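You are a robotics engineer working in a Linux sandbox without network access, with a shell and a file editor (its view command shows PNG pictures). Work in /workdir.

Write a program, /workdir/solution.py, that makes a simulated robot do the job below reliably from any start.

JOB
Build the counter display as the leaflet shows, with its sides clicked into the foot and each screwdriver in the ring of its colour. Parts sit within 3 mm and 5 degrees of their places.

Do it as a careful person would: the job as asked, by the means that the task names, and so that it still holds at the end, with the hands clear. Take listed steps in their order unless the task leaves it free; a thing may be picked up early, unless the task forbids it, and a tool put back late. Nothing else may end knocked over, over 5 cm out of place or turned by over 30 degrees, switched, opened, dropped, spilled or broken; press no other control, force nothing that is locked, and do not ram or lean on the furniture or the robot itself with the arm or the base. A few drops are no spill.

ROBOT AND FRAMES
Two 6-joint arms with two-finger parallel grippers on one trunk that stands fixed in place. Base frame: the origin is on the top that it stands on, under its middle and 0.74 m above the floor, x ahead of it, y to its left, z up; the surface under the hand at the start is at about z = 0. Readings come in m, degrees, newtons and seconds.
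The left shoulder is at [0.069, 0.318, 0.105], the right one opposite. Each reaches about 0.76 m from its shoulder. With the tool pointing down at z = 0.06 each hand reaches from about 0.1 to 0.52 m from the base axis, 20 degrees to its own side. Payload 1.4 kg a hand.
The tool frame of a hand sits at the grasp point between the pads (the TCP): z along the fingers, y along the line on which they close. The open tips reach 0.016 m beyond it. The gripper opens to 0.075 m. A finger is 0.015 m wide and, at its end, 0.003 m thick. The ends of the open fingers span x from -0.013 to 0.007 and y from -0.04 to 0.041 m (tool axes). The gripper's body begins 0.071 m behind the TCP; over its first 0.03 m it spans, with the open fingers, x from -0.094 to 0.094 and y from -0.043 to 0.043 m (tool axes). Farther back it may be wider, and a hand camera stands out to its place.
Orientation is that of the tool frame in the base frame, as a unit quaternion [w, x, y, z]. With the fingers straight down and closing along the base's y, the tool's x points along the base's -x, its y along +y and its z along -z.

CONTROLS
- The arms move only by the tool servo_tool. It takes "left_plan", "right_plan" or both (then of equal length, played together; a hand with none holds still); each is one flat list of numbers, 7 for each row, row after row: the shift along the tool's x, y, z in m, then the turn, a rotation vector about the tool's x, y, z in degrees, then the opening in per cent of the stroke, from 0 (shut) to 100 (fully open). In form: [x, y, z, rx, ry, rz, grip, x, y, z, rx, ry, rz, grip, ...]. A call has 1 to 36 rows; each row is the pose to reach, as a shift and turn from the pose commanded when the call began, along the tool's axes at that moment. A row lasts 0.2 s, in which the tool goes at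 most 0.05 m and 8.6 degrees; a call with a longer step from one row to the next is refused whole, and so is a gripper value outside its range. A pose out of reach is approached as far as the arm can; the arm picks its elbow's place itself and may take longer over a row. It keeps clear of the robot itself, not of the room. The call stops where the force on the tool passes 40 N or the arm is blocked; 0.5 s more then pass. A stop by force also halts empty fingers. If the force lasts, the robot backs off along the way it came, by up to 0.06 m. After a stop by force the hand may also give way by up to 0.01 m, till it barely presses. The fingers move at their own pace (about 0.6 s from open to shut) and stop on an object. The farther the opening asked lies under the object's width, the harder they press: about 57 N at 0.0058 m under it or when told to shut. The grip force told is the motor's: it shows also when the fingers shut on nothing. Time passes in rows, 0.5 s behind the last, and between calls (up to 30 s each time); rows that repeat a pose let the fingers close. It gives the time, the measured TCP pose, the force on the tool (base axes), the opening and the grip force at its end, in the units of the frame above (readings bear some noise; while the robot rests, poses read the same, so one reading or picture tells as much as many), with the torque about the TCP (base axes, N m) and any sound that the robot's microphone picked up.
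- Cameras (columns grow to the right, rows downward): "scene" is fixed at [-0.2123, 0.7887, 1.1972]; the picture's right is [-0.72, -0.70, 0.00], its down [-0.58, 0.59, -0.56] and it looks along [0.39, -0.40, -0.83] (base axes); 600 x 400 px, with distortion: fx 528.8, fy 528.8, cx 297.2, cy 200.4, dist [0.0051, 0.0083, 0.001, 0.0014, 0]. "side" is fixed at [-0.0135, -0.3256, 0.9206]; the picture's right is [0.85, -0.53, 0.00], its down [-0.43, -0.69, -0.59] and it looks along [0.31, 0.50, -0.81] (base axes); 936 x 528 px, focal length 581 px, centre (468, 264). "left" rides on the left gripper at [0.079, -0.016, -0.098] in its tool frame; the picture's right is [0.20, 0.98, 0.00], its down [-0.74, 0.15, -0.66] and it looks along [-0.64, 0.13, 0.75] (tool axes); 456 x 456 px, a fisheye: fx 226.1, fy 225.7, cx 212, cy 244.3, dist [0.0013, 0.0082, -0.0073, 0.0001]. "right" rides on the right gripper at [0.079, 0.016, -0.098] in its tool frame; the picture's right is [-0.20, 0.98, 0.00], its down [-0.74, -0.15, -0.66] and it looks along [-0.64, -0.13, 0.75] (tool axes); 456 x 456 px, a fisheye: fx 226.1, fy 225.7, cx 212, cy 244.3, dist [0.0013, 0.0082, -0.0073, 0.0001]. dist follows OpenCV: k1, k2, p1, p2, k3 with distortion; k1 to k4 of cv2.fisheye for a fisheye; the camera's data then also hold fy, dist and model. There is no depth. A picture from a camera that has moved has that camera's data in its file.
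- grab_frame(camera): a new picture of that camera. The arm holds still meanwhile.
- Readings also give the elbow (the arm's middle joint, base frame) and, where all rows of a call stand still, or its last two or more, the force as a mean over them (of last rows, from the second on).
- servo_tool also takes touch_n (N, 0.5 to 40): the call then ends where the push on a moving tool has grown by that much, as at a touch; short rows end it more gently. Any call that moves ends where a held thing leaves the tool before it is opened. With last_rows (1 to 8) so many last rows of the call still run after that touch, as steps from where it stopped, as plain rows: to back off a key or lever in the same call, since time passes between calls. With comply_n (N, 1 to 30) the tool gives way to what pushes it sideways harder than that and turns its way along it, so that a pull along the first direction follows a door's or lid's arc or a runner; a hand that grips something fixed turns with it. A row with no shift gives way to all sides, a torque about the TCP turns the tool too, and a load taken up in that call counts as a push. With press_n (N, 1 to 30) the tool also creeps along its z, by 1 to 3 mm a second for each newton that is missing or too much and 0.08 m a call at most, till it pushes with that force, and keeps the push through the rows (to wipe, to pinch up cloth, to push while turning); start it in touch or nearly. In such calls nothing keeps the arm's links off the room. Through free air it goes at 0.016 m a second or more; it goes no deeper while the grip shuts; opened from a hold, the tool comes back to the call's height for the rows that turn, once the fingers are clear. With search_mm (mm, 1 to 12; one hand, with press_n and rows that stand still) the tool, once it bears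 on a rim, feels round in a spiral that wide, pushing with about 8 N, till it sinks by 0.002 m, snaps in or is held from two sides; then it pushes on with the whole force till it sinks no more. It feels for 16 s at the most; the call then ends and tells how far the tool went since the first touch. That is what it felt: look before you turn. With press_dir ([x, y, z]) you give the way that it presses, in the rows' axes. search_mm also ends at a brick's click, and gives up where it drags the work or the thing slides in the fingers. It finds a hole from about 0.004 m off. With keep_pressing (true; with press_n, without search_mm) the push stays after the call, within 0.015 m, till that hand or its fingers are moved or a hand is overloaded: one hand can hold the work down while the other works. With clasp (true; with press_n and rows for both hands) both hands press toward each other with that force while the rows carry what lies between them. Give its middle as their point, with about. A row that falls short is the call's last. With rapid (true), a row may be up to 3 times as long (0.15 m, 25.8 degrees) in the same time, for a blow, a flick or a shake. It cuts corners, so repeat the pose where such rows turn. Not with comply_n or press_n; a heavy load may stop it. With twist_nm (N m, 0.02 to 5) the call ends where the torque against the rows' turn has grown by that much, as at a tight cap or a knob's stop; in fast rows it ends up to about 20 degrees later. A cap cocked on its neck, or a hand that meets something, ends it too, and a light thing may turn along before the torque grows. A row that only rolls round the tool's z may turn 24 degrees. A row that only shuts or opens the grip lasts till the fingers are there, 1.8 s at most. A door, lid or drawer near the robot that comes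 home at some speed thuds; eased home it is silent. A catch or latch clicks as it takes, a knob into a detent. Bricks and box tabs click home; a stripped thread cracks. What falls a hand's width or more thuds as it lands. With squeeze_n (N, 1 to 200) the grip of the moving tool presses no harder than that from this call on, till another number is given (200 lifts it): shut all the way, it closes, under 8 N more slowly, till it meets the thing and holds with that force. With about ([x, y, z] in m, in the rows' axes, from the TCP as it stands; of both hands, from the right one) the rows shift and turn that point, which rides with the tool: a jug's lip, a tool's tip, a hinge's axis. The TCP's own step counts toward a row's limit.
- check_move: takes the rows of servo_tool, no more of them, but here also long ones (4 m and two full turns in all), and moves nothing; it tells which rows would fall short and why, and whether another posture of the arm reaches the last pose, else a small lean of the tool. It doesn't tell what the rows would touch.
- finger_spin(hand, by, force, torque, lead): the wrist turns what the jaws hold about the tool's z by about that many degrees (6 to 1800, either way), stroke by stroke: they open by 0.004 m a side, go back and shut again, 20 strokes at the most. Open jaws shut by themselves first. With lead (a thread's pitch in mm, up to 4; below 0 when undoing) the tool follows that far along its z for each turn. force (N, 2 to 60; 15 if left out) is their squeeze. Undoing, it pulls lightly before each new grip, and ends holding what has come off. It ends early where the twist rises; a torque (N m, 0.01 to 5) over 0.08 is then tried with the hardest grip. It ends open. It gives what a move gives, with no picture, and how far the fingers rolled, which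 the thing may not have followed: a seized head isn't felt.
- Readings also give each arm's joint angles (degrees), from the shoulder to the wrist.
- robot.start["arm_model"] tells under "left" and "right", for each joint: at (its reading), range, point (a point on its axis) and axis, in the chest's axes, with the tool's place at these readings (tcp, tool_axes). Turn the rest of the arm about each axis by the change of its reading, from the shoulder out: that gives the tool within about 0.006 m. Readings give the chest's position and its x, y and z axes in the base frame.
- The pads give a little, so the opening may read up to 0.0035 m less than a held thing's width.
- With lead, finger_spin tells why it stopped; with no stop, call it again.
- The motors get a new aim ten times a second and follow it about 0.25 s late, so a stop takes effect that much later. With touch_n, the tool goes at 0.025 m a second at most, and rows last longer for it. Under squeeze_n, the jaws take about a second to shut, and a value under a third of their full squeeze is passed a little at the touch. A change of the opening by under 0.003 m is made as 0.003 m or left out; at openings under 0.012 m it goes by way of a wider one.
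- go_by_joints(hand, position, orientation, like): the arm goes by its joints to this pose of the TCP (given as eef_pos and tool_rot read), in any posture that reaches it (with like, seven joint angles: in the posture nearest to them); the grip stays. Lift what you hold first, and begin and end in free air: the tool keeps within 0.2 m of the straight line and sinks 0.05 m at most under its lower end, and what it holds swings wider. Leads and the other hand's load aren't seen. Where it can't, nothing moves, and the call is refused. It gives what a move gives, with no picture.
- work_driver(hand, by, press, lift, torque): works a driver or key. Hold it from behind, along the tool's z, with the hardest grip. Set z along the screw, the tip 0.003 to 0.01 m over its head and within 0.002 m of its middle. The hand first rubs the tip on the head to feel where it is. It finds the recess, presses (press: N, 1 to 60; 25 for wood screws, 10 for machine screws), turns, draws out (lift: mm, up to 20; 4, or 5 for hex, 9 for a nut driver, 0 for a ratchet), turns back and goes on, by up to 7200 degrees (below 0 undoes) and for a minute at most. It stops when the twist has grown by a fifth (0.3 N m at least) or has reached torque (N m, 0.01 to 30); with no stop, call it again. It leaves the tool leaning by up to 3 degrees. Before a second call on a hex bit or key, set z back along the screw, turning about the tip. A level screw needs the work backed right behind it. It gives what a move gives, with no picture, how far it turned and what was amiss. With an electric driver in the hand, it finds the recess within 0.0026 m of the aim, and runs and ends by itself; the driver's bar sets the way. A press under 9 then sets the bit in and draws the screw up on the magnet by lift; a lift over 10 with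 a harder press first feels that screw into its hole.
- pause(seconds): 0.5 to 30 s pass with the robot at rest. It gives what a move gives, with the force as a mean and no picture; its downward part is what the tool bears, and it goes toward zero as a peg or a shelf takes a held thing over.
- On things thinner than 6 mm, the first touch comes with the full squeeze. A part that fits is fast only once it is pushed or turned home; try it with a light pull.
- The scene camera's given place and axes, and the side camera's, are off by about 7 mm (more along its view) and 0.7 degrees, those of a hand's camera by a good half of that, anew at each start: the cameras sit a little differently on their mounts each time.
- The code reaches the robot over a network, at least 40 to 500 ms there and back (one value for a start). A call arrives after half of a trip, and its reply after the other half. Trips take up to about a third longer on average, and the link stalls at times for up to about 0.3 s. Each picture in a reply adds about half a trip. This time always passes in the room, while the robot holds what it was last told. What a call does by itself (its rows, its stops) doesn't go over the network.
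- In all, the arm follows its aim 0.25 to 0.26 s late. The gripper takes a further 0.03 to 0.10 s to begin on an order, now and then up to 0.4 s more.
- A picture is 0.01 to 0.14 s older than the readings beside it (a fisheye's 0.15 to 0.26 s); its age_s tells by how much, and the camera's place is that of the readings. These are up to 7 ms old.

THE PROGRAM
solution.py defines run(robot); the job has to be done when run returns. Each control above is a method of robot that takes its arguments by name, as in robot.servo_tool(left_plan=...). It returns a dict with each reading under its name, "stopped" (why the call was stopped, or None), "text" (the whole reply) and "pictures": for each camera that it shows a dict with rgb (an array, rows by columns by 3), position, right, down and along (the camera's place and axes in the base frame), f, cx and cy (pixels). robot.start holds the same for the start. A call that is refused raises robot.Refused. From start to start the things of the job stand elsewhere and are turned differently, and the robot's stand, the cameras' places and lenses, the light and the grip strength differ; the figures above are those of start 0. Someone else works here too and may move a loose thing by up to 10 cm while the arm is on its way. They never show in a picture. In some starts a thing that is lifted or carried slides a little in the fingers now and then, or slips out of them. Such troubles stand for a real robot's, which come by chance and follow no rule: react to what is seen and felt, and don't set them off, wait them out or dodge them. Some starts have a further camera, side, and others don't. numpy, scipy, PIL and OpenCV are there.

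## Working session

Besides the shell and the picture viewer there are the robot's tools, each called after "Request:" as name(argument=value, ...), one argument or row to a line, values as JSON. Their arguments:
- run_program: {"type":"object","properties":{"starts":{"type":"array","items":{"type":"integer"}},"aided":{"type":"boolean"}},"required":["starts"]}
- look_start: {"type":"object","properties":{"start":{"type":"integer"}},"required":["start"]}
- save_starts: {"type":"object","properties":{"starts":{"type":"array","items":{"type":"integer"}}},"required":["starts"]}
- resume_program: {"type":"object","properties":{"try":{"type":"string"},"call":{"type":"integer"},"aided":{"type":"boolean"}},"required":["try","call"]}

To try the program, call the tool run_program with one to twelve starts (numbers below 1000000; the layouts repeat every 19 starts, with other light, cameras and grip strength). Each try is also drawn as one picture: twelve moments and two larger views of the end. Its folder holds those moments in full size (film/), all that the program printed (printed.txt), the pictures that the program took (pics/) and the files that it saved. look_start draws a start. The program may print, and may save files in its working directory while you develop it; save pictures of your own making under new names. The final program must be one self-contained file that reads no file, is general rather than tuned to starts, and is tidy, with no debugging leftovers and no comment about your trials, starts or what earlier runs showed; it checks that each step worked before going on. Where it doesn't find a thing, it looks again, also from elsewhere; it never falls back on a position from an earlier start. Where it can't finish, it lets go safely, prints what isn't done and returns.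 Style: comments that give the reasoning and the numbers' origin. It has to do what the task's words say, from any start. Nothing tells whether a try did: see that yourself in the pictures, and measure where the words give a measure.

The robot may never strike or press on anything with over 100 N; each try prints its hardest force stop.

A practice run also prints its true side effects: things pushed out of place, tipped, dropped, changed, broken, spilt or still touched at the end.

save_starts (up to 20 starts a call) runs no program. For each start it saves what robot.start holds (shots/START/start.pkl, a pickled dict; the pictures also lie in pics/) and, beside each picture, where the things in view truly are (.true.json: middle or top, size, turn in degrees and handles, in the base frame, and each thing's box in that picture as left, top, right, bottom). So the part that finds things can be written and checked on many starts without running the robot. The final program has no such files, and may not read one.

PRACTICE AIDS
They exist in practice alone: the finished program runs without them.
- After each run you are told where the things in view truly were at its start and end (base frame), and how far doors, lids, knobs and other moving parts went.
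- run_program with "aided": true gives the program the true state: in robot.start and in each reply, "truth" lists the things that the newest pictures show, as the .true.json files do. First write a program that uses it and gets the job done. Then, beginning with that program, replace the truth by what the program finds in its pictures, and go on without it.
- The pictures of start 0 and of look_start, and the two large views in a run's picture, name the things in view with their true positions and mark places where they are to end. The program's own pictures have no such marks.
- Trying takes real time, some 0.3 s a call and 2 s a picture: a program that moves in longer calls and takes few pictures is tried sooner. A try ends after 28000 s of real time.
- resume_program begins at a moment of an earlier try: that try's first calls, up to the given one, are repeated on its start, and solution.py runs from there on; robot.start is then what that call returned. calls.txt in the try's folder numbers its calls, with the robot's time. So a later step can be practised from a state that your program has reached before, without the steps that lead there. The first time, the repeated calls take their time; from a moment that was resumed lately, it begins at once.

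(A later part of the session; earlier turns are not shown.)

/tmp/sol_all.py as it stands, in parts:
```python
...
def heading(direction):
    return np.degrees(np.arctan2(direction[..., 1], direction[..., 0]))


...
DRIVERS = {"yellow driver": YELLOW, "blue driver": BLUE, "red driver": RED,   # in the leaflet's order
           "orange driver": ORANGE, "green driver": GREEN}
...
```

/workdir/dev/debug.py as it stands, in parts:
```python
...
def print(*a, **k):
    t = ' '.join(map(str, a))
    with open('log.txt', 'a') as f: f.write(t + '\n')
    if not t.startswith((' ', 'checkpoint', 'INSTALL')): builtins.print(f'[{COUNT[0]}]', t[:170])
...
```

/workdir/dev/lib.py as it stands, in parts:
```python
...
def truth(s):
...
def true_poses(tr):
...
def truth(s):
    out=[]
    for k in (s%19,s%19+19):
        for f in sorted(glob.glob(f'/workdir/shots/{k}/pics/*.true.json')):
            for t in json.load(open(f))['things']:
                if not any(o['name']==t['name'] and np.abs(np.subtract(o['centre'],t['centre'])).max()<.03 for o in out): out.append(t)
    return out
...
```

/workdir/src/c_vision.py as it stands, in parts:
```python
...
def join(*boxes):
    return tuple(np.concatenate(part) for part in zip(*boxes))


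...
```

```bash
cd /workdir && cat dev/debug.py dev/x0.py dev/lib.py dev/build.sh dev/lg.sh dev/tl.py dev/t9.py dev/t12.py
```

```text
# ---- development only ----
import pickle, time, sys
np.set_printoptions(precision=2, suppress=True, linewidth=200)
import builtins
def print(*a, **k):
    t = ' '.join(map(str, a))
    with open('log.txt', 'a') as f: f.write(t + '\n')
    if not t.startswith((' ', 'checkpoint', 'INSTALL')): builtins.print(f'[{COUNT[0]}]', t[:170])
def mmdeg(T): return to_step(T) * [1e3, 1e3, 1e3, 57.3, 57.3, 57.3]
def draw(picture, sights, scale=2, gamma=.8):
    im = (255 * (picture.data['rgb'] / 255.) ** gamma).astype('uint8')[..., ::-1]
    im = cv2.resize(im, None, fx=scale, fy=scale, interpolation=cv2.INTER_CUBIC)
    eye = picture.camera.place()
    for s in sights:
        px, _ = s.project(eye)
        ok = (np.abs(((s.found - px) * s.normals).sum(1)) < 1.2) & (s.clear > .2)
        for p, o in zip(px, ok):
            q = ((p + .5) * scale - 1).round().astype(int)
            if 0 <= q[0] < im.shape[1] - 1 and 0 <= q[1] < im.shape[0] - 1: im[q[1]:q[1] + 2, q[0]:q[0] + 2] = (0, 255, 0) if o else (0, 0, 255)
    return im
def short(n): return n.replace('-hole rail', '').replace(' driver', '').replace(' side', '')
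_look, _snap, _play = Worker.look, Worker.snap, Worker.play
COUNT = [0, 0]
def snap(self, name):
    COUNT[1] += 1
    return _snap(self, name)
def look(self, name, picture=None):
    picture = picture or self.snap(name)
    before = picture.camera.place(); saved = self.world.save()
    out = _look(self, name, picture)
    COUNT[0] += 1
    print(f'  look {COUNT[0]} {name} c{COUNT[1]} t{LAST[0]["time"]:.0f}', mmdeg(inverse(before) @ picture.camera.place()).round(1),
          ' '.join(f'{short(t.name)}:{s.support:.2f}/{s.worth.sum():.0f}' for t, s in out[1].items()), flush=True)
    if SAVE:
        cv2.imwrite(f'look{COUNT[0]:03d}.jpg', draw(picture, out[1].values()), [cv2.IMWRITE_JPEG_QUALITY, 88])
        plain = ([{k: (('node', self.world.nodes.index(v)) if isinstance(v, Node) else v) for k, v in d.items() if k not in ('world', 'shape')} for d in saved[0]], saved[1].astype('float32'))
        pickle.dump((name, picture.data, plain), open(f'look{COUNT[0]:03d}.pkl', 'wb'))
    return out
LAST = [{'time': 0}]
class Spy:
    def __init__(s, robot): s.robot, s.start, s.Refused = robot, robot.start, robot.Refused
    def grab_frame(s, **k): return s.robot.grab_frame(**k)
    def servo_tool(s, **k):
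        COUNT[1] += 1
        r = LAST[0] = s.robot.servo_tool(**k); h = list(k)[0][:-5]
        if r['stopped'] or r.get('heard'): print('   call', COUNT[1], r['stopped'], r.get('heard'), 'F', r[h + '_force'], 'w', r[h + '_width'])
        return r
_init = Worker.__init__
def init(self, robot): _init(self, Spy(robot) if hasattr(robot, 'Refused') else robot)
Worker.__init__ = init
def force(arm): return np.array(LAST[0][arm.name + '_force'])
_find = World.find
def find(self, picture, thing, low, high, mark=0):
    out = _find(self, picture, thing, low, high, mark)
    if out > mark: print('     found', short(thing.name), round(out, 2), (thing.place()[:3, 3] * 1e3).round())
    return out
World.find = find
Worker.look, Worker.snap = look, snap
SAVE = True
def show(self):
    for t in self.things.values():
        if t.pose is None: print('  ', t.name, 'MISSING'); continue
        p = t.place(); J = adjoint(inverse(p)) @ t.slope(); sd = np.sqrt(np.diag(J @ self.world.cover @ J.T)) * [1e3, 1e3, 1e3, 57, 57, 57]
        print('  ', short(t.name), (p[:3, 3] * 1e3).round(0), round(float(heading(-p[:3, 2] if t.name in DRIVERS else p[:3, 0]))), sd.round(1))
    for a in self.arms.values(): print('  ', a.name, np.degrees(a.errors[:12]), a.errors[12:] * [1e3, 1e3, 1e3, 57, 57, 57], mmdeg(inverse(a.told_mount) @ a.camera.pose))
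def checkpoint(self, name):
    saved = self.world.save()
    plain = ([{k: (('node', self.world.nodes.index(v)) if isinstance(v, Node) else v) for k, v in d.items() if k not in ('world', 'shape')} for d in saved[0]], saved[1])
    pickle.dump((plain, self.grips, self.world.breadth), open(name + '.ck', 'wb')); print('checkpoint', name, 'call', COUNT[1], 'time', LAST[0]['time'])
def revive(world, plain):
    world.restore(([{k: (world.nodes[v[1]] if isinstance(v, tuple) and v[0] == 'node' else v) for k, v in d.items()} for d in plain[0]], plain[1].astype(float)))
def resume(cls, robot, run, name):
    import glob
    d = sorted(glob.glob(f'/workdir/runs/{run}*'))[0]
    class R: pass
    r = R(); r.start = pickle.load(open(f'/workdir/shots/{int(d.split("start")[1].split("_")[0]) % 38}/start.pkl', 'rb'))
    self = cls(r); self.robot = Spy(robot)
    plain, self.grips, self.world.breadth = pickle.load(open(f'{d}/{name}.ck', 'rb')); revive(self.world, plain)
    return self
def wrapm(cls, name, before=None, after=None):
    old = getattr(cls, name)
    def new(self, *a, **k):
        if before: before(self, *a)
        out = old(self, *a, **k)
        if after: after(self, out, *a)
        return out
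    setattr(cls, name, new)
def holdtext(h): return f'at {(h[:3,3]*1e3).round(0)} z {h[:3,2]} x {h[:3,0]}'
wrapm(Planner, 'pick', None, lambda s, o: print(' PICK', s.thing.name, o[0].name, holdtext(o[1])))
wrapm(Planner, 'meeting', None, lambda s, o, *a: print(' MEET', o[0].round(), holdtext(o[1])))
wrapm(Handler, 'lay_down', lambda s, t, sp, h: print(' LAY', t.name, sp[:3, 3]))
wrapm(Handler, 'search', lambda s, t: print(' SEARCH', t.name))
def _cl(s, o, arm, t, hold): s.hold0 = hold; print('   clamp w', arm.width, mmdeg(t.pose @ hold).round(1))
wrapm(Handler, 'clamp', None, _cl)
wrapm(Handler, 'inspect', None, lambda s, o, arm: print('     in hand w', arm.width, mmdeg(s.held(arm).pose @ getattr(s, 'hold0', inverse(s.held(arm).pose))).round(1)))
wrapm(World, 'refit', None, lambda s, o, p, t, *a: print('     refit', t.name, round(o, 2)))
SEAT = [None]
def seattext(): return str((SEAT[0].offsets() * 1e3).ravel().round(1)) + ' rot ' + str(mmdeg(inverse(SEAT[0].goal) @ inverse(SEAT[0].base.place()) @ SEAT[0].part.place())[3:].round(1))
def _in(s, seat): SEAT[0] = seat; print('INSTALL', seat.part.name, 't', LAST[0]['time'], 'call', COUNT[1])
def _done(s, o, seat): print(' DONE', seat.part.name, seattext()); checkpoint(s, short(seat.part.name))
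wrapm(Builder, 'install', _in, _done)
wrapm(Worker, 'bear', None, lambda s, o, arm, tool, *f: SEAT[0] and print('     bear', f, seattext(), 'F', force(arm)))
wrapm(Builder, 'face_front', None, lambda s, o: (show(s), checkpoint(s, 'front')))
wrapm(Builder, 'engage', lambda s, seat, *a: checkpoint(s, short(seat.part.name) + '_above'))

import time,glob,pickle,json,sys,os
src=''.join(open(f).read()+'\n\n' for f in sorted(glob.glob('/workdir/src/*.py')))
open('/tmp/sol_all.py','w').write(src)
exec(compile(src,'/tmp/sol_all.py','exec'))
np.set_printoptions(precision=2,suppress=True,linewidth=170)
def start(s): return pickle.load(open(f'/workdir/shots/{s}/start.pkl','rb'))
def truth(s):
    out=[]
    for k in (s,(s+19)%38):
        for f in sorted(glob.glob(f'/workdir/shots/{k}/pics/*.true.json')):
            if k!=s and False: continue
            for t in json.load(open(f))['things']:
                if not any(o['name']==t['name'] and np.abs(np.subtract(o['centre'],t['centre'])).max()<.02 for o in out): out.append(t)
        break
    return out
def true_poses(tr):
    P={};sides=[]
    for t in tr:
        n=t['name'];c=np.array(t['centre']);y=t['yaw']
        if n=='display foot': P['foot']=shift(c[0],c[1],0)@turn(2,y+90)
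        elif n.endswith('rail'): P[n]=shift(c[0],c[1],c[2]-.007)@turn(2,y+90)
        elif n=='slotted panel rest': P['rest']=shift(c[0],c[1],0)@turn(2,y+90)
        elif n=='display sign': P['sign']=shift(c[0],c[1],c[2]-.055)@turn(2,y+90)
        elif n=='stepped display side': sides.append(shift(c[0],c[1],c[2]-.076)@turn(2,y+90))
        elif n.endswith('screwdriver') and n.split()[0]+' driver' in DRIVERS and t['size'][2] in (.096,.2):
            st='stubby' in n
            # tip heading = yaw-90
            P[n.split()[0]+' driver']=shift(c[0],c[1],.0125)@turn(2,y-90)@turn(1,-90)@shift(z=-.008 if st else 0)
    sides.sort(key=lambda p:-p[1,3])
    for n,p in zip(('first side','second side'),sides): P[n]=p
    return P
def draw(picture,sights,scale=2,gamma=.8):
    im=(255*(picture.data['rgb']/255.)**gamma).astype('uint8')[...,::-1]
    im=cv2.resize(im,None,fx=scale,fy=scale,interpolation=cv2.INTER_CUBIC)
    eye=picture.camera.place()
    for s in sights:
        px,_=s.project(eye)
        ok=np.ones(len(px),bool)
        if hasattr(s,'found'): ok=(np.abs(((s.found-px)*s.normals).sum(1))<1.2)&(s.clear>.2)
        for p,o in zip(px,ok):
            q=((p+.5)*scale-.5).round().astype(int)
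            if 0<=q[0]<im.shape[1] and 0<=q[1]<im.shape[0]: im[q[1],q[0]]=(0,255,0) if o else (0,0,255); 
            if scale>=2 and 0<=q[0]<im.shape[1]-1 and 0<=q[1]<im.shape[0]-1: im[q[1]:q[1]+2,q[0]:q[0]+2]=im[q[1],q[0]]
    return im
def tile(ims,cols,out):
    h=max(i.shape[0] for i in ims);w=max(i.shape[1] for i in ims)
    o=[np.pad(i,((0,h-i.shape[0]),(0,w-i.shape[1]),(0,0))) for i in ims]
    while len(o)%cols:o.append(o[0]*0)
    cv2.imwrite(out,np.vstack([np.hstack(o[i:i+cols]) for i in range(0,len(o),cols)]))
def truth(s):
    out=[]
    for k in (s%19,s%19+19):
        for f in sorted(glob.glob(f'/workdir/shots/{k}/pics/*.true.json')):
            for t in json.load(open(f))['things']:
                if not any(o['name']==t['name'] and np.abs(np.subtract(o['centre'],t['centre'])).max()<.03 for o in out): out.append(t)
    return out
def revive(world, plain):
    world.restore(([{k: (world.nodes[v[1]] if isinstance(v, tuple) and v[0] == 'node' else v) for k, v in d.items()} for d in plain[0]], plain[1].astype(float)))
def mmdeg(T): return to_step(T) * [1e3, 1e3, 1e3, 57.3, 57.3, 57.3]
class Fake:
    def __init__(s,st): s.start=st
def rundir(run): return sorted(glob.glob('/workdir/runs/'+run+'*'))[0]
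def load_look(run,k,w=None):
    d=rundir(run);s0=int(d.split('start')[1].split('_')[0])%38
    w=w or Worker(Fake(start(s0)))
    name,data,plain=pickle.load(open(f'{d}/look{k:03d}.pkl','rb'));revive(w.world,plain)
    pic=Picture(w.world.cameras[name],data);pic.balance(pic.camera.place())
    return w,name,pic
#!/bin/bash
# usage: build.sh [main.py]  -> solution.py with debug hooks; no argument: final
cd /workdir
python3 - "$@" <<'P'
import glob,sys
s='\n\n'.join(open(f).read() for f in sorted(glob.glob('src/*.py')))
if len(sys.argv)>1: s+=open('dev/debug.py').read()+'\n'+open(sys.argv[1]).read()
exec(compile(s,'solution.py','exec'),{});open('solution.py','w').write(s)
P
#!/bin/bash
# lg.sh RUN 'from-pattern' nlines [width]
f=$(ls -d /workdir/runs/$1* | head -1)/log.txt
grep -v checkpoint $f | awk -v p="$2" '$0~p{f=1}f' | head -$3 | cut -c1-${4:-140}
import sys,cv2,numpy as np,glob
d=sorted(glob.glob('/workdir/runs/'+sys.argv[1]+'*'))[0];sc=float(sys.argv[2]);cols=int(sys.argv[3]);ims=[]
for k in sys.argv[4:]:
    im=cv2.imread(f'{d}/look{int(k):03d}.jpg')
    if im.shape[0]==im.shape[1]: im=im[::-1,::-1]
    im=cv2.resize(im,None,fx=sc,fy=sc,interpolation=cv2.INTER_AREA if sc<1 else cv2.INTER_CUBIC);cv2.putText(im,k,(5,25),0,.8,(255,255,255),2);ims.append(im)
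h=max(i.shape[0] for i in ims);w=max(i.shape[1] for i in ims)
o=[np.pad(i,((0,h-i.shape[0]),(0,w-i.shape[1]),(0,0))) for i in ims]
while len(o)%cols:o.append(o[0]*0)
cv2.imwrite('/workdir/v/a.png',np.vstack([np.hstack(o[i:i+cols]) for i in range(0,len(o),cols)]))
from lib import *
def truth_world(s):
    st=start(s);w=Handler(Fake(st));P=true_poses(truth(s))
    if 'rest' not in P: P['rest']=P['second side']@inverse(IN_REST['second side'])
    if heading(P['foot'][:3,0])>150 or heading(P['foot'][:3,0])<-150: P['foot']=P['foot']@turn(2,180)
    if s%19==2: P['foot']=shift(.3,.33,0)
    P['leaflet']=shift(.53,P['foot'][1,3],0)@turn(1,LEAFLET_LEAN)
    for n,p in P.items(): w.things[n].reset(None,p,spread(.5,.4))
    ys=[p[1,3] for n,p in P.items() if n not in RINGS];w.world.breadth=(min(ys),max(ys))
    for h,a in w.arms.items(): a.follow(link_poses(a.base,PARK[h])[-1])
    return w
def simulate(w,n,goals,rise,ignore=()):
    W=w.world;th=w.things[n];out=n[:3]+':';F=w.things['foot']
    try:
        for k in range(6):
            P=Planner(W,th,goals,rise,ignore)
            if th.parent in w.arms.values():
                arm=th.parent;r=P.places(arm,inverse(th.pose)[None])[0]
                if r.max()>.1: out+='%.1f'%r.max()+('t%d'%np.degrees(np.arcsin(-(goals[r.argmax()]@inverse(th.pose))[2,2])) if n in DRIVERS else '')+('c' if (goals[r.argmax()]@inverse(th.pose))[2,0]>0 and n in DRIVERS else '');break
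                if n=='sign' or 'side' in n:
                    o=w.other(arm);q,hold=P.meeting(arm,o);th.reset(o,inverse(hold),spread(.1,.1));out+='>'+o.name[0]
                else:
                    sp=P.spot();th.reset(None,sp,spread(.1,.1));out+='_'
            else:
                arm,hold=P.pick();th.reset(arm,inverse(hold),spread(.1,.1));out+=arm.name[0]+('~' if n in DRIVERS and abs(hold[0,1])>.1 else '')
        else: out+='LOOP'
    except Trouble as e: out+='FAIL('+str(e)[:12]+')'
    th.reset(F,inverse(F.place())@goals[0],spread(.1,.1))
    return out
if __name__=='__main__':
  for s in map(int,sys.argv[1:] or range(19)):
    w=truth_world(s);W=w.world;T=w.things;F=T['foot'].place();out=[];t0=time.time()
    do=lambda *a,**k: out.append(simulate(w,*a,**k))
    do('first side',(F@shift(0,.11,.026))[None],.035)
    do('second side',(F@shift(0,-.11,.026))[None],.035)
    for n,(x,z) in STEPS.items(): do(n,(F@shift(x*MM,0,(26+z)*MM))[None],.03,ignore=[T['three-hole rail']])
    do('sign',F@shift(.051,0,.162)@turn(2,np.array([0,180])),.043)
    for n,c in DRIVERS.items():
        r=[k for k in RINGS if c in RINGS[k]][0]
        do(n,T[r].place()@shift(0,RINGS[r][c]*MM,.014)@turn(2,np.arange(0,360,10)),T[n].shape.shaft+.012)
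    print(s,F[:2,3],' '.join(out),'%.1fs'%(time.time()-t0),flush=True)
from t9 import *
def built(s,upto):
    w=truth_world(s);T=w.things;foot=T['foot']
    T['first side'].reset(foot,shift(0,.11,.026),spread(.1,.1));T['second side'].reset(foot,shift(0,-.11,.026),spread(.1,.1))
    for n,(x,z) in STEPS.items(): T[n].reset(foot,shift(x*MM,0,(26+z)*MM),spread(.1,.1))
    if upto>0: T['sign'].reset(foot,shift(.051,0,.162),spread(.1,.1))
    return w
if __name__=='__main__':
  for s in map(int,sys.argv[1:]):
    w=built(s,0);T=w.things;F=T['foot'].place();th=T['sign']
    P=Planner(w.world,th,F@shift(.051,0,.162)@turn(2,np.array([0,180])),.047)
    print(s,'foot',F[:2,3],heading(F[:3,0]).round(),'sign',th.place()[:3,3],heading(th.place()[:3,0]).round())
    for arm in P.arms:
        wn=np.minimum(P.wanted[arm],P.fits(arm)).reshape(13,2,25)[:,0];pk=np.minimum(P.picks(arm,th.place()@P.holds.poses),P.fits(arm)).reshape(13,2,25).max(1)
        print(arm.name,'wanted | picks   (rows y, cols tilt -30..90)')
        c=lambda r:''.join('.' if v<=0 else str(min(9,int(v*10))) for v in r)
        pk=np.minimum(P.picks(arm,th.place()@P.holds.poses),P.fits(arm)).reshape(13,2,25)
        pk=np.maximum(pk[:,0],pk[::-1,1])
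        for k in range(13): print('%4d'%(k*20-120),c(wn[k]),'|',c(pk[k]))
```

View /workdir/start0/pics/000_side.png

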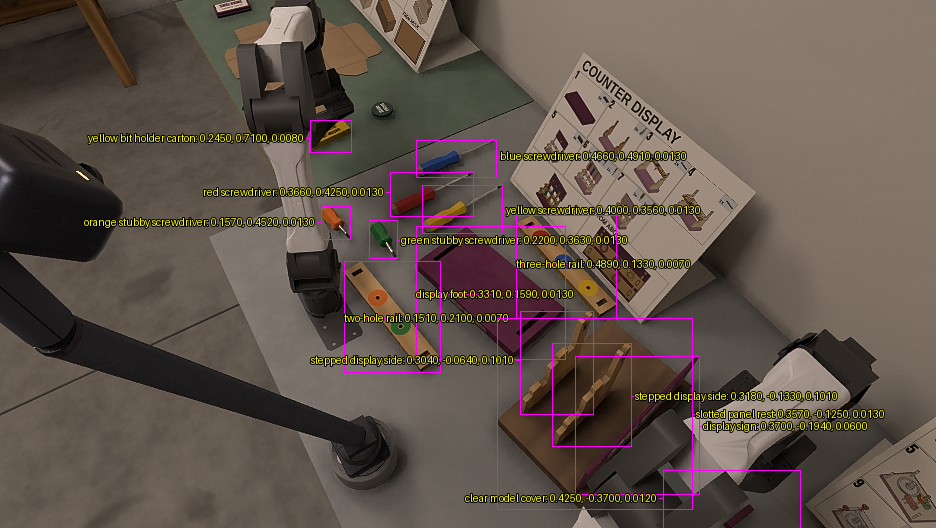

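```bash
cd /workdir && ls runs/018_start18 | head -30; ls runs/018_start18/film; ls shots/18/pics; cd dev && python3 - <<'P'
from lib import *
for s in range(19):
    P=true_poses(truth(s))
    print(s,' '.join(f"{n[:5]}({p[0,3]*1e3:.0f},{p[1,3]*1e3:.0f},{heading(-p[:3,2] if n in DRIVERS else p[:3,0]):.0f})" for n,p in sorted(P.items())))
P
```

```text
calls.txt
film
film.png
front.ck
log.txt
look001.jpg
look001.pkl
look002.jpg
look002.pkl
look003.jpg
look003.pkl
look004.jpg
look004.pkl
look005.jpg
look005.pkl
look006.jpg
look006.pkl
look007.jpg
look007.pkl
look008.jpg
look008.pkl
look009.jpg
look009.pkl
look010.jpg
look010.pkl
look011.jpg
look011.pkl
look012.jpg
look012.pkl
look013.jpg
00_0s.png
01_14s.png
02_33s.png
03_54s.png
04_76s.png
05_97s.png
06_119s.png
07_135s.png
08_162s.png
09_196s.png
10_220s.png
11_247s.png
000_left.json
000_left.png
000_left.true.json
000_right.json
000_right.png
000_right.true.json
000_scene.json
000_scene.png
000_scene.true.json
000_side.json
000_side.png
000_side.true.json
0 blue (466,491,-1) first(304,-64,11) foot(331,159,11) green(220,355,-91) orang(158,444,-83) red d(366,425,2) rest(357,-125,11) secon(318,-133,11) sign(370,-194,101) three(489,133,2) two-h(151,210,-174) yello(400,356,5)
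1 blue (395,694,-0) first(261,156,-7) foot(326,371,-6) green(210,497,-84) orang(229,677,-90) red d(369,609,2) secon(253,86,-7) sign(284,12,83) three(458,354,-179) two-h(132,547,177) yello(378,544,1)
2 blue (368,684,1) first(292,138,4) foot(279,293,95) green(230,548,-107) orang(229,681,-97) red d(395,625,-4) secon(296,68,4) sign(341,0,94) three(463,376,-2) two-h(133,521,170) yello(380,560,1)
3 blue (440,514,-3) first(247,-16,1) foot(351,159,-5) green(223,354,-93) orang(202,482,-54) red d(365,433,-0) secon(248,-86,1) sign(288,-156,91) three(465,165,0) two-h(162,228,178) yello(388,380,-3)
4 blue (460,696,-5) first(219,172,-7) foot(337,365,5) green(166,574,-96) orang(210,688,-79) red d(369,622,2) secon(211,103,-7) sign(243,29,83) three(465,365,0) two-h(176,378,-2) yello(371,556,-10)
5 blue (464,501,7) first(327,-48,-5) foot(338,181,-3) green(208,291,-90) orang(152,437,-74) red d(384,421,4) rest(360,-122,-5) secon(320,-118,-5) sign(354,-192,85) three(458,153,-5) two-h(98,157,-99) yello(394,354,-0)
6 blue (417,708,11) first(329,153,-12) foot(359,340,1) green(123,464,-120) orang(138,672,-59) red d(413,619,-6) secon(314,85,-12) sign(338,8,78) three(468,344,0) two-h(232,379,-179) yello(380,532,-6)
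7 blue (486,292,8) first(283,-255,3) foot(313,-57,5) green(195,156,-119) orang(206,276,-104) red d(371,212,2) rest(326,-322,3) secon(287,-325,3) sign(329,-392,93) three(457,-16,5) two-h(120,-43,-3) yello(371,161,-1)
8 blue (373,704,3) first(256,163,9) foot(324,364,7) green(226,562,-100) orang(235,689,-85) red d(387,621,8) secon(266,94,9) sign(317,31,99) three(460,356,6) two-h(92,485,24) yello(386,554,5)
9 blue (391,290,8) first(288,-261,3) foot(309,-50,8) green(235,159,-95) orang(161,193,-60) red d(396,214,-5) rest(332,-329,3) secon(292,-331,3) sign(335,-399,93) three(452,-40,1) two-h(131,-6,17) yello(401,143,-0)
10 blue (420,497,-10) first(283,-66,0) foot(295,165,0) green(177,370,-94) orang(181,489,-93) red d(321,411,5) rest(323,-136,0) secon(283,-136,0) sign(323,-206,90) three(401,129,178) two-h(159,177,-6) yello(325,355,1)
11 blue (459,312,-9) first(327,-236,-2) foot(319,-48,18) green(154,161,-105) orang(247,263,-119) red d(404,225,4) rest(364,-316,-2) secon(323,-314,-2) sign(362,-385,88) three(470,-8,1) two-h(153,-36,-168) yello(370,164,-0)
12 blue (393,589,-5) first(203,59,0) foot(336,272,8) green(127,418,-113) orang(196,536,-71) red d(376,531,-1) secon(203,-11,0) sign(243,-81,90) three(471,240,1) two-h(202,238,1) yello(405,468,5)
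13 blue (461,584,14) first(254,35,3) foot(326,246,0) green(181,425,-87) orang(165,554,-105) red d(366,510,-0) secon(258,-35,3) sign(303,-102,93) three(452,267,-179) two-h(176,230,12) yello(372,438,4)
14 blue (375,449,10) first(261,-116,3) foot(351,120,-2) green(206,288,-107) orang(132,436,-87) red d(382,372,3) rest(305,-183,3) secon(265,-186,3) sign(309,-253,93) three(465,115,0) two-h(208,92,14) yello(382,321,1)
15 blue (415,610,-5) first(287,21,-1) foot(331,259,-5) green(151,460,-108) orang(229,569,-98) red d(384,523,4) secon(286,-49,-1) sign(325,-119,89) three(458,198,1) two-h(196,218,9) yello(385,454,-2)
16 blue (383,672,2) first(298,137,12) foot(350,343,-4) green(193,545,-100) orang(146,670,-103) red d(381,617,-2) secon(313,69,12) sign(367,9,102) three(478,360,-4) two-h(202,347,15) yello(369,539,5)
17 blue (390,412,7) first(298,-114,-2) foot(346,87,2) green(225,267,-95) orang(152,380,-51) red d(369,331,2) secon(296,-184,-2) sign(333,-256,88) three(462,80,3) two-h(154,98,-172) yello(365,254,-1)
18 blue (411,297,16) first(318,-248,-1) foot(345,-36,-179) green(135,136,-107) orang(157,278,-68) red d(374,214,7) rest(357,-319,-1) secon(317,-318,-1) sign(356,-389,89) three(476,-19,6) two-h(144,-62,162) yello(366,147,3)
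```

```bash
cd /workdir && dev/lg.sh 017 'INSTALL sign' 170 150 | grep -v 'in hand' | cut -c1-150
```

```text
grep: /workdir/runs/017_start3/log.txt: No such file or directory
```

```bash
cd /workdir && grep -v checkpoint runs/017_start3/printed.txt | awk '/INSTALL sign/{f=1}f' | grep -v 'look ' | cut -c1-130 | head -130
```

```text
INSTALL sign t 337.2 call 143
 PICK sign right at [ 0. 30. 98.] z [ 0.   -0.94 -0.34] x [-0.    0.34 -0.94]
   clamp w 0.0043 [ 0.4 -0.   0.4 -0.   0.2 -0. ]
     in hand w 0.0043 [-1.3  0.1 -0.8  0.  -0.6 -0.7]
     in hand w 0.0043 [-1.7 -0.1 -1.   0.  -0.4 -0.2]
     in hand w 0.0043 [-2.4 -0.2 -1.2 -0.1 -0.3 -0.1]
     bear () [-1.5 -1.3 24.3 -1.  -1.3 25.8] rot [ 0.4 -0.2  0.1] F [ 2.6  1.4 -0.6]
     in hand w 0.0043 [-2.8 -0.3 -1.3 -0.1 -0.3  0. ]
     bear () [-1.9  0.8  0.9 -0.6  0.8  1.4] rot [ 0.1 -0.1  0.3] F [2.6 2.3 1. ]
 DONE sign [-0.8  2.7 -2.1 -0.2  2.7  1.6] rot [ 1.  -0.1  0.1]
INSTALL yellow driver t 410.8 call 178
 PICK yellow driver left at [ 7.  0. 58.] z [-0.94  0.   -0.34] x [-0.34  0.    0.94]
     found yellow 1.7 [390. 385.  13.]
   clamp w 0.0279 [-0.1  0.  -1.   0.  -0.1  0. ]
     refit yellow driver 0.67
     in hand w 0.0279 [-1.1 -0.1 -1.9  0.2 -1.   0.8]
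     in hand w 0.0279 [-1.2 -0.2 -1.6  0.4 -0.9  0.7]
     in hand w 0.0279 [-1.2 -0.2 -1.6  0.6 -1.   0.6]
     bear () [ 1.   0.4 96.9] rot [ 0.4  0.3 -0. ] F [-0.7 -2.1  1.9]
     in hand w 0.0279 [-0.9 -0.2 -1.9  0.8 -0.8  0.5]
     bear () [  0.7  -0.1 105.9] rot [0.4 0.1 0.1] F [-1.5 -3.2  0.3]
     bear () [ 1.8  1.8 97.4] rot [-0.   0.8  0.2] F [-0.9 -2.6  2.2]
     in hand w 0.0279 [-0.7 -0.2 -2.1  1.  -0.6  0.3]
     bear () [  1.    0.6 104. ] rot [0.2 0.3 0.2] F [-1.1 -0.7 -0.9]
     in hand w 0.0279 [-0.7 -0.2 -2.1  1.  -0.5  0.3]
     bear () [ 1.5  0.7 97.8] rot [0.1 0.7 0. ] F [-0.1 -3.2  2.3]
     bear () [  1.4   1.  105.7] rot [0.1 0.6 0.2] F [-0.2  1.7 -1.5]
     bear () [ 2.   0.1 97.7] rot [ 0.3  0.7 -0. ] F [-0.9 -2.6  2.8]
     bear () [  0.3   1.1 105.9] rot [-0.1  0.5  0. ] F [ 0.6  2.7 -2.3]
     in hand w 0.0279 [-0.6 -0.2 -2.2  1.  -0.5  0.3]
     bear () [ 0.9  0.5 97.8] rot [0.  0.6 0.1] F [-1.  -2.3  2.4]
     bear () [  0.9   0.7 104.6] rot [0.1 0.6 0. ] F [ 0.3  2.4 -2.4]
     bear () [-3.5  1.1 91.3] rot [-0.9 -0.3 -0.1] F [ 0.2 -1.5 -0.4]
     in hand w 0.0279 [-0.5 -0.1 -2.   1.  -0.2  0. ]
     bear () [-0.6  2.5  2. ] rot [-0.2  0.1 -0.3] F [-1.7 -7.6  0.4]
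 DONE yellow driver [-0.1  0.1 -1.8] rot [ 0.  -0.2  0.8]
INSTALL blue driver t 540.5 call 238
 PICK blue driver left at [ 7.  0. 58.] z [-0.89  0.   -0.45] x [-0.45  0.    0.89]
     found blue 1.66 [440. 519.  12.]
   clamp w 0.0279 [ 0.5  0.  -0.3  0.  -0.   0. ]
     in hand w 0.0279 [-0.7 -0.2 -2.7  0.5  0.6  0.3]
     in hand w 0.0279 [-0.8 -0.1 -2.8  0.4  0.3  0.1]
     in hand w 0.0279 [-0.8 -0.1 -2.9  0.3  0.3  0.1]
     bear () [ 4.   1.5 99.1] rot [0.8 1.2 0.4] F [-0.7 -1.2  1. ]
     bear () [  1.5   1.7 105.7] rot [0.5 0.6 0.3] F [-0.7  1.5 -1.7]
     bear () [-0.8  0.7 92.8] rot [-0.3 -0.1  0.1] F [-0.7 -1.2  0.1]
     in hand w 0.0279 [-1.2 -0.1 -2.6  0.5 -0.   0.1]
     bear () [-2.2  1.8  1.2] rot [-0.6 -0.6  0. ] F [-1.   0.3  0.4]
 DONE blue driver [-0.1  0.5 -1. ] rot [-0.  0. -0.]
INSTALL red driver t 616.2 call 269
 PICK red driver left at [ 7.  0. 58.] z [-0.89  0.   -0.45] x [-0.45  0.    0.89]
     found red 1.72 [366. 436.  12.]
   clamp w 0.0278 [-0.6  0.  -0.1  0.  -0.   0. ]
     in hand w 0.0278 [-0.4 -0.1 -1.8  0.2  0.3  0. ]
     in hand w 0.0278 [-0.2 -0.1 -2.2  0.2  0.2  0.1]
     in hand w 0.0278 [-0.2 -0.  -1.7  0.3  0.6  0.1]
     bear () [ 2.1 -3.  98.1] rot [-0.2  0.9 -0.2] F [1.1 2.2 3. ]
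     bear () [  1.4  -2.5 105.2] rot [-0.1  0.9 -0.3] F [-1.1 -2.5 -1.8]
     bear () [-0.2 -1.3 98.2] rot [0.1 0.6 0.1] F [2.1 2.3 3.2]
     bear () [  0.7  -0.6 105.6] rot [-0.2  0.5  0.1] F [-1.8 -1.4 -2.3]
     in hand w 0.0278 [-0.1 -0.1 -1.7  0.2  0.7  0. ]
     bear () [-1.2  2.  92.7] rot [ 0.4 -0.5  0. ] F [1.8 0.8 1.2]
     in hand w 0.0278 [ 0.2 -0.1 -2.2  0.2  0.8 -0.1]
     bear () [-2.   2.   2.2] rot [ 0.1 -0.5  0. ] F [ 0.4  0.4 -0.5]
 DONE red driver [ 0.1 -0.4 -0.6] rot [-0.1  0.6  0. ]
INSTALL orange driver t 703.0 call 306
 PICK orange driver left at [ 7.  0. 34.] z [-0.94  0.   -0.34] x [ 0.34 -0.   -0.94]
     found orange 1.57 [199. 483.  13.]
     found orange 1.52 [199. 483.  13.]
   clamp w 0.0278 [-0.6  0.  -1.3  0.  -0.2  0. ]
     in hand w 0.0278 [-2.1  0.2 -2.3 -0.3 -1.4  0.3]
     in hand w 0.0278 [-2.1  0.3 -1.4 -0.3 -1.8  0.3]
     refit orange driver 0.71
     in hand w 0.0278 [-3.1  0.8 -0.5 -0.1 -1.6 -0.1]
     bear () [ 1.4 -1.9 36.8] rot [ 0.4  0.7 -0.3] F [-0.3  0.3  1. ]
     refit orange driver 0.69
     in hand w 0.0278 [-3.7  0.1  1.3 -1.6 -1.6  0.4]
     bear () [ 4.2 -2.1  2.5] rot [-0.3  0.1  0.3] F [-0.9 -0.4  1.3]
 DONE orange driver [-0.  -0.9 -0.1] rot [-0.1 -0.3 -0.1]
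INSTALL green driver t 770.6 call 335
 PICK green driver left at [ 7.  0. 34.] z [-0.94  0.   -0.34] x [ 0.34 -0.   -0.94]
   clamp w 0.0278 [-0.1  0.  -0.6  0.  -0.2  0. ]
     in hand w 0.0278 [-1.1  0.  -1.  -0.4 -0.3  0.6]
     in hand w 0.0278 [-1.  -0.1 -1.  -0.4 -0.   0.7]
     in hand w 0.0278 [-1.5 -0.2 -0.6 -0.4 -0.8  1. ]
     bear () [ 3.8 -2.4 40.1] rot [1.2 0.9 0.1] F [0.5 0.7 2.3]
     bear () [ 0.2  0.4 43.4] rot [ 0.2 -0.   0.1] F [ 0.3  0.8 -0.9]
     bear () [ 3.4 -2.9 39.8] rot [1.2 0.8 0.1] F [0.4 0.2 1.6]
     bear () [-0.2 -0.  43.4] rot [ 0.2 -0.1  0.1] F [-0.3  0.7 -1.9]
     in hand w 0.0278 [-1.4 -0.2 -0.6 -0.3 -1.   1. ]
     bear () [ 2.7 -2.7 40. ] rot [1.1 0.9 0. ] F [ 0.9 -0.3  1.6]
     bear () [-0.3 -0.5 44.4] rot [ 0.2  0.1 -0.2] F [-1.  -0.4 -2.2]
     bear () [ 3.4 -2.2 39.9] rot [0.8 0.9 0.1] F [-0.1 -1.   1.6]
     bear () [-0.7  1.1 42.7] rot [-0.3 -0.1  0. ] F [ 1.4  0.3 -1. ]
     in hand w 0.0278 [-1.7 -0.2 -0.3 -0.2 -0.6  0.9]
     bear () [-0.6  0.8 34.4] rot [-0.1 -0.3  0. ] F [0.6 0.4 1.5]
     refit green driver 0.72
     in hand w 0.0278 [-1.2  0.3 -0.1  1.7 -1.   1.4]
     bear () [0.2 0.9 2.5] rot [-0.2 -0.1 -0.3] F [0.5 1.4 0.3]
 DONE green driver [-0.6  0.4 -0.2] rot [ 0.1 -0.3  0.5]
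```

```bash
cd /workdir && dev/lg.sh 018_start9 'INSTALL sign' 400 130 | grep -v 'look ' | head -120
```

```text
INSTALL sign t 379.6 call 171
 PICK sign right at [ 0. 30. 98.] z [ 0.   -0.64 -0.77] x [-0.    0.77 -0.64]
   clamp w 0.0044 [-1.   0.  -0.4  0.   0.1 -0. ]
     in hand w 0.0043 [-0.8 -0.3 -0.6  0.1 -0.2  0. ]
 MEET [ 19. -22. 130.   0. -33. -56.] at [  0. -50.  98.] z [ 0.    0.87 -0.5 ] x [-0.   -0.5  -0.87]
     refit sign 0.69
     in hand w 0.0043 [-0.9 -0.1 -1.4  0.3 -0.5  0. ]
   clamp w 0.0043 [-0.2  0.  -1.   0.  -0.2  0. ]
     in hand w 0.0043 [-1.8  0.8 -0.8  0.3 -0.7  0.3]
     in hand w 0.0043 [-1.6  1.  -0.8  0.3 -0.7  0.4]
     in hand w 0.0043 [-1.7  1.1 -0.6  0.3 -0.6  0.4]
     bear () [-0.2 -0.4 23.7 -0.4 -0.4 22.9] rot [-0.2 -0.5 -0. ] F [ 1.8 -0.7  1.2]
     in hand w 0.0043 [-1.9  1.1 -0.7  0.3 -0.5  0.3]
     bear () [ 0.3 -0.1  2.2 -0.1 -0.1  3.3] rot [ 0.3  0.2 -0.1] F [ 2.4 -0.3  1.6]
 DONE sign [ 0.3 -0.3  0.9 -0.  -0.3 -0. ] rot [-0.2  0.  -0.1]
INSTALL yellow driver t 494.4 call 222
 PICK yellow driver left at [ 6.  0. 58.] z [-0.98  0.   -0.17] x [-0.17  0.    0.98]
     found yellow 1.67 [388. 143.  13.]
   clamp w 0.0279 [-0.4  0.  -1.7  0.  -0.   0. ]
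     in hand w 0.0279 [-0.8  0.2 -1.7  0.1 -0.7 -0.2]
 LAY yellow driver [0.42 0.09 0.01]
     refit yellow driver 0.76
     in hand w 0.0279 [-3.6  0.3  0.8  1.4 -3.4  0.3]
     bear () [115.7  94.2 -23.1] rot [-77.9 -63.4 -77. ] F [ 1.6 -1.4  1.1]
 PICK yellow driver left at [ 7.  0. 58.] z [-0.94  0.   -0.34] x [ 0.34 -0.   -0.94]
   clamp w 0.0279 [ 0.2  0.  -0.4  0.  -0.1 -0. ]
     in hand w 0.0279 [-2.3  0.2  1.3 -0.1  1.4  0.2]
Trying again, as no free way for the left arm.
INSTALL yellow driver t 576.5 call 259
     refit yellow driver 0.62
     in hand w 0.0279 [-2.4  0.2  4.2 -0.5 -3.3  0.6]
     refit yellow driver 0.67
     in hand w 0.0279 [-3.8  0.4  6.9 -1.  -2.9  0.5]
     bear () [  3.1  -5.3 101.2] rot [-0.4  1.5 -0.3] F [ 1.5 -2.3  1.2]
     bear () [  0.5  -0.8 107.5] rot [-0.2  0.8 -0.2] F [-1.5  1.5 -2.3]
     bear () [  3.7  -6.7 100.8] rot [-0.1  1.5  0.1] F [ 0.5 -1.7  2.6]
     bear () [  1.   -0.5 102.2] rot [0.  0.1 0.1] F [-2.3  1.7 -2.6]
     refit yellow driver 0.62
     in hand w 0.0279 [-4.3  0.6  7.6 -1.4 -0.  -0.1]
     bear () [  2.5  -4.  101.3] rot [-0.3  1.3 -0.1] F [ 0.4 -1.4  1.5]
     bear () [  0.8   0.2 105.8] rot [-0.2  0.4  0.1] F [-5.6  4.9 -7.8]
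     bear () [  2.8  -6.1 101.1] rot [-0.2  1.3 -0.2] F [ 1.5 -1.1  1.5]
     bear () [ -0.2   0.1 103.7] rot [-0.  -0.  -0.2] F [-1.   1.5 -1.9]
     refit yellow driver 0.69
     in hand w 0.0279 [-6.2  1.1 17.1 -1.2  4.  -0.2]
     bear () [  1.4  -3.5 100.7] rot [ 0.   1.1 -0.2] F [ 1.1 -1.7  0.4]
     bear () [  0.1  -0.2 107.3] rot [0.1 0.6 0. ] F [-0.8  0.9 -2.2]
     bear () [  3.2  -6.2 100.5] rot [-0.2  1.3  0.2] F [ 1.2 -1.1  2.2]
     bear () [  0.9  -0.7 102.5] rot [-0.1  0.1  0.3] F [-1.2  0.8 -2.7]
     refit yellow driver 0.78
     in hand w 0.0279 [-8.   1.7 19.8 -1.7  9.4 -1.2]
     bear () [-0.2  0.1 91.4] rot [ 0.  -0.1  0.1] F [ 0.7 -1.6 -0.7]
     in hand w 0.0279 [-7.7  1.6 19.1 -1.4  8.5 -1. ]
     bear () [  8.  -20.8  42. ] rot [-0.8  6.5 -0.5] F [-0.5  0.9  4.3]
 DONE yellow driver [-2.   2.1 -0.3] rot [ 0.3 -2.   0. ]
INSTALL blue driver t 705.8 call 321
 PICK blue driver left at [ 7.  0. 58.] z [-0.94  0.   -0.34] x [-0.34  0.    0.94]
Trying again, as no free way for the left arm.
INSTALL blue driver t 709.6 call 322
 PICK blue driver left at [ 7.  0. 58.] z [-0.94  0.   -0.34] x [-0.34  0.    0.94]
     found blue 1.74 [379. 291.  13.]
     found blue 1.61 [380. 291.  13.]
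   clamp w 0.0279 [-0.5  0.  -0.5  0.  -0.1  0. ]
     in hand w 0.0279 [-0.6  0.  -1.2 -0.2  0.3  0. ]
 LAY blue driver [0.42 0.01 0.01]
     in hand w 0.0279 [-0.9 -0.2 -1.2 -0.3 -0.1  0.5]
     bear () [ 75.7 -50.2 -22.3] rot [-89.1 -53.9 -88.6] F [-1.8  1.7 -0.7]
     found blue 1.54 [422.   6.  13.]
 PICK blue driver left at [ 7.  0. 58.] z [-0.94  0.   -0.34] x [ 0.34 -0.   -0.94]
   clamp w 0.0279 [ 1.   0.  -1.9  0.   0.1  0. ]
     in hand w 0.0279 [ 0.5  0.4 -1.3 -0.2  1.2  0.1]
     refit blue driver 0.68
     in hand w 0.0279 [ 2.4  0.1 -2.  -0.6 -1.1  0. ]
     refit blue driver 0.7
     in hand w 0.0279 [ 2.5  0.  -1.5 -1.1 -2.8 -0. ]
     bear () [ 2.3 -4.6 99. ] rot [-0.3  1.1 -0.2] F [ 1.  -1.7  1.3]
     bear () [ -0.5  -1.5 104.4] rot [-0.   0.3 -0.2] F [-1.9  1.4 -2.9]
     bear () [ 1.9 -4.3 98.9] rot [-0.2  0.9 -0.2] F [ 1.1 -1.3  1.9]
     bear () [ -0.6  -0.2 103.7] rot [ 0.  -0.1 -0.2] F [-0.8  0.3 -1.6]
     refit blue driver 0.71
     in hand w 0.0279 [-0.2 -0.1  0.1 -2.  -1.6 -0.2]
     bear () [  3.3  -4.  101. ] rot [-0.4  1.5  0. ] F [ 1.5 -0.9  2.5]
     bear () [  0.   -0.2 105.5] rot [-0.1  0.6  0.1] F [-0.9  0.9 -1.6]
     bear () [  3.2  -5.9 100.8] rot [-0.4  1.4 -0.2] F [ 1.  -2.2  1.8]
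     bear () [ -0.6   0.3 104. ] rot [-0.1  0.  -0.3] F [-0.9  0.5 -2.1]
     refit blue driver 0.67
     in hand w 0.0279 [ 0.4 -0.2 -0.1 -2.8 -1.8 -0.4]
     bear () [  2.6  -4.7 100.4] rot [-0.1  1.  -0.1] F [ 1.6 -1.2  1.8]
     bear () [ -1.2   0.6 103.7] rot [ 0.2 -0.1 -0.2] F [-0.8  0.5 -3. ]
     bear () [  4.1  -6.6 100.6] rot [-0.4  1.6  0. ] F [ 0.5 -1.9  1.5]
     bear () [ -0.6   0.4 103.3] rot [ 0.1  0.1 -0. ] F [-2.2  0.8 -3.3]
     refit blue driver 0.7
     in hand w 0.0279 [-3.2 -0.5 -0.3 -1.   5.3 -0.3]
     bear () [-2.2  2.3 94.8] rot [0.1 0.1 0.1] F [-0.8  2.2  0.7]
     refit blue driver 0.73
     in hand w 0.0279 [-4.6  0.6  8.8  1.1 -0.5  1.6]
     bear () [  7.4 -15.2   2.4] rot [ 0.1 -0.5 -0.3] F [-2.4  3.   1.2]
 DONE blue driver [ 0.2 -0.3 -3. ] rot [-0.   0.2 -0. ]
INSTALL red driver t 901.5 call 411
 PICK red driver left at [ 7.  0. 58.] z [-0.94  0.   -0.34] x [-0.34  0.    0.94]
     found red 1.73 [383. 215.  13.]
     found red 1.7 [384. 215.  13.]
   clamp w 0.0279 [-0.1  0.  -1.2  0.  -0.1  0. ]
     refit red driver 0.75
     in hand w 0.0279 [-0.1 -0.1 -3.1  2.4  0.  -0.7]
Trying again, as no place to lay the red driver down.
INSTALL red driver t 937.2 call 428
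Trying again, as no place to lay the red driver down.
INSTALL red driver t 937.2 call 428
Trying again, as no place to lay the red driver down.
INSTALL red driver t 937.2 call 428
Trying again, as no place to lay the red driver down.
INSTALL red driver t 937.2 call 428
Stopped, as no place to lay the red driver down.
```

```bash
cd /workdir && dev/lg.sh 018_start1/ 'INSTALL sign' 60 170; grep -n 'found' runs/018_start*/log.txt | awk -F: '$2>70' | head -60
```

```text
runs/018_start0/log.txt:343:     found yellow 1.53 [390. 360.  12.]
runs/018_start1/log.txt:173:     found yellow 1.67 [381. 550.  12.]
runs/018_start1/log.txt:176:     found yellow 1.6 [382. 550.  13.]
runs/018_start1/log.txt:197:     found blue 1.73 [400. 700.  12.]
runs/018_start1/log.txt:200:     found blue 1.68 [399. 700.  13.]
runs/018_start1/log.txt:229:     found red 1.69 [374. 617.  13.]
runs/018_start9/log.txt:174:     found yellow 1.67 [388. 143.  13.]
runs/018_start9/log.txt:242:     found blue 1.74 [379. 291.  13.]
runs/018_start9/log.txt:245:     found blue 1.61 [380. 291.  13.]
runs/018_start9/log.txt:256:     found blue 1.54 [422.   6.  13.]
runs/018_start9/log.txt:310:     found red 1.73 [383. 215.  13.]
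runs/018_start9/log.txt:313:     found red 1.7 [384. 215.  13.]grep: /workdir/runs/018_start1/blue.ck/log.txt: Not a directory
```

```bash
cd /workdir/dev && time python3 t9.py
```

```text
0 [0.33 0.16] fir:l1.0 sec:r1.0 thr:l1.0 two:l_l1.0 sig:r>l>r1.0 yel:l0.9t27c blu:l0.7t33c red:l0.8t27c ora:l1.0t19 gre:l1.0t26 7.0s
1 [0.33 0.37] fir:l1.0 sec:l1.0 thr:l1.0 two:l1.0 sig:l>r1.0 yel:l~0.7t27c blu:l0.6t20c red:l0.7t27c ora:l_l1.0t27c gre:l1.0t19 5.8s
2 [0.3  0.33] fir:l1.0 sec:l1.0 thr:l0.8 two:l1.0 sig:l>r1.0 yel:l0.8t27c blu:l0.4t27c red:l0.8t27c ora:l_l0.9t32 gre:l_l1.0t26 8.0s
3 [0.35 0.16] fir:l1.0 sec:r1.0 thr:l1.0 two:l0.9 sig:r1.0 yel:l0.4t33c blu:l0.8t33c red:l0.7t27c ora:l1.0t19 gre:l1.0t19 4.0s
4 [0.34 0.36] fir:l1.0 sec:l1.0 thr:l0.9 two:l1.0 sig:l>r1.0 yel:l0.9t27c blu:l0.6t27c red:l0.9t27c ora:l_l1.0t26 gre:l0.3t9 7.2s
5 [0.34 0.18] fir:l1.0 sec:r1.0 thr:l1.0 two:l1.0 sig:r1.0 yel:l~0.9t27c blu:l0.7t27c red:l~1.0t27c ora:l1.0t19 gre:l1.0t26 3.6s
6 [0.36 0.34] fir:l1.0 sec:l1.0 thr:l_l0.8 two:l1.0 sig:l>r1.0 yel:l0.6t33c blu:l~1.0t27c red:l0.7t33c ora:l~0.4t9 gre:l1.0t19 4.9s
7 [ 0.31 -0.06] fir:r1.0 sec:r1.0 thr:l1.0 two:r1.0 sig:r>l1.0 yel:r~1.0t27c blu:l0.7t27c red:l~1.0t27c ora:l0.8t9 gre:l1.0t19 5.2s
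8 [0.32 0.36] fir:l1.0 sec:l1.0 thr:l0.8 two:l1.0 sig:l>r1.0 yel:l0.6t20c blu:l0.8t27c red:l0.7t27c ora:l_l1.0t32 gre:l_l1.0t26 7.9s
9 [ 0.31 -0.05] fir:r1.0 sec:r1.0 thr:l1.0 two:r1.0 sig:r>l1.0 yel:r1.0t19 blu:l0.6t20c red:l1.0t27c ora:r_l1.0t19 gre:l1.0t19 6.9s
10 [0.29 0.17] fir:l1.0 sec:r1.0 thr:l0.4 two:l1.0 sig:r0.5 yel:l0.6t20c blu:l0.6t20c red:l~0.8t27c ora:l0.3t9 gre:l1.0t26 4.4s
11 [ 0.32 -0.05] fir:r1.0 sec:r1.0 thr:l1.0 two:r0.8 sig:r>l1.0 yel:r1.0t26 blu:l0.8t27c red:l1.0t27c ora:l1.0t19 gre:l1.0t26 6.8s
12 [0.34 0.27] fir:l1.0 sec:l1.0 thr:l1.0 two:l1.0 sig:l>r1.0 yel:l~1.0t27c blu:l0.6t27c red:l~0.8t27c ora:l0.9t19 gre:l0.9t26 5.6s
13 [0.33 0.25] fir:l1.0 sec:l1.0 thr:l0.9 two:r1.0 sig:l>r1.0 yel:l~1.0t27c blu:l0.4t20c red:l0.9t27c ora:l_l1.0t26 gre:l0.9t26 8.9s
14 [0.35 0.12] fir:l1.0 sec:r1.0 thr:l1.0 two:l1.0 sig:r>l>r1.0 yel:l0.9t27c blu:l0.6t20c red:l0.9t27c ora:l1.0t9 gre:l1.0t19 7.8s
15 [0.33 0.26] fir:l1.0 sec:l1.0 thr:l0.6 two:l1.0 sig:l>r1.0 yel:l1.0t27c blu:l0.9t27c red:l0.6t20c ora:l_l1.0t26 gre:l0.7t19 7.0s
16 [0.35 0.34] fir:l1.0 sec:l1.0 thr:l1.0 two:l1.0 sig:l>r1.0 yel:l0.9t27c blu:l0.6t20c red:l0.6t20c ora:l_l1.0t26 gre:l0.4t9 6.3s
17 [0.35 0.09] fir:l1.0 sec:r1.0 thr:l1.0 two:r_l1.0 sig:r>l>r1.0 yel:l~0.8t27c blu:l0.6t27c red:l~1.0t27c ora:l1.0t19 gre:l1.0t19 7.1s
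18 [ 0.34 -0.04] fir:r1.0 sec:r1.0 thr:l1.0 two:l_r1.0 sig:r>l1.0 yel:r0.8t33c blu:l0.9t27c red:l~1.0t27c ora:l~_l1.0t19 gre:l0.8t27c 8.4s
real	2m4.755s
user	2m7.672s
sys	0m0.632s
```

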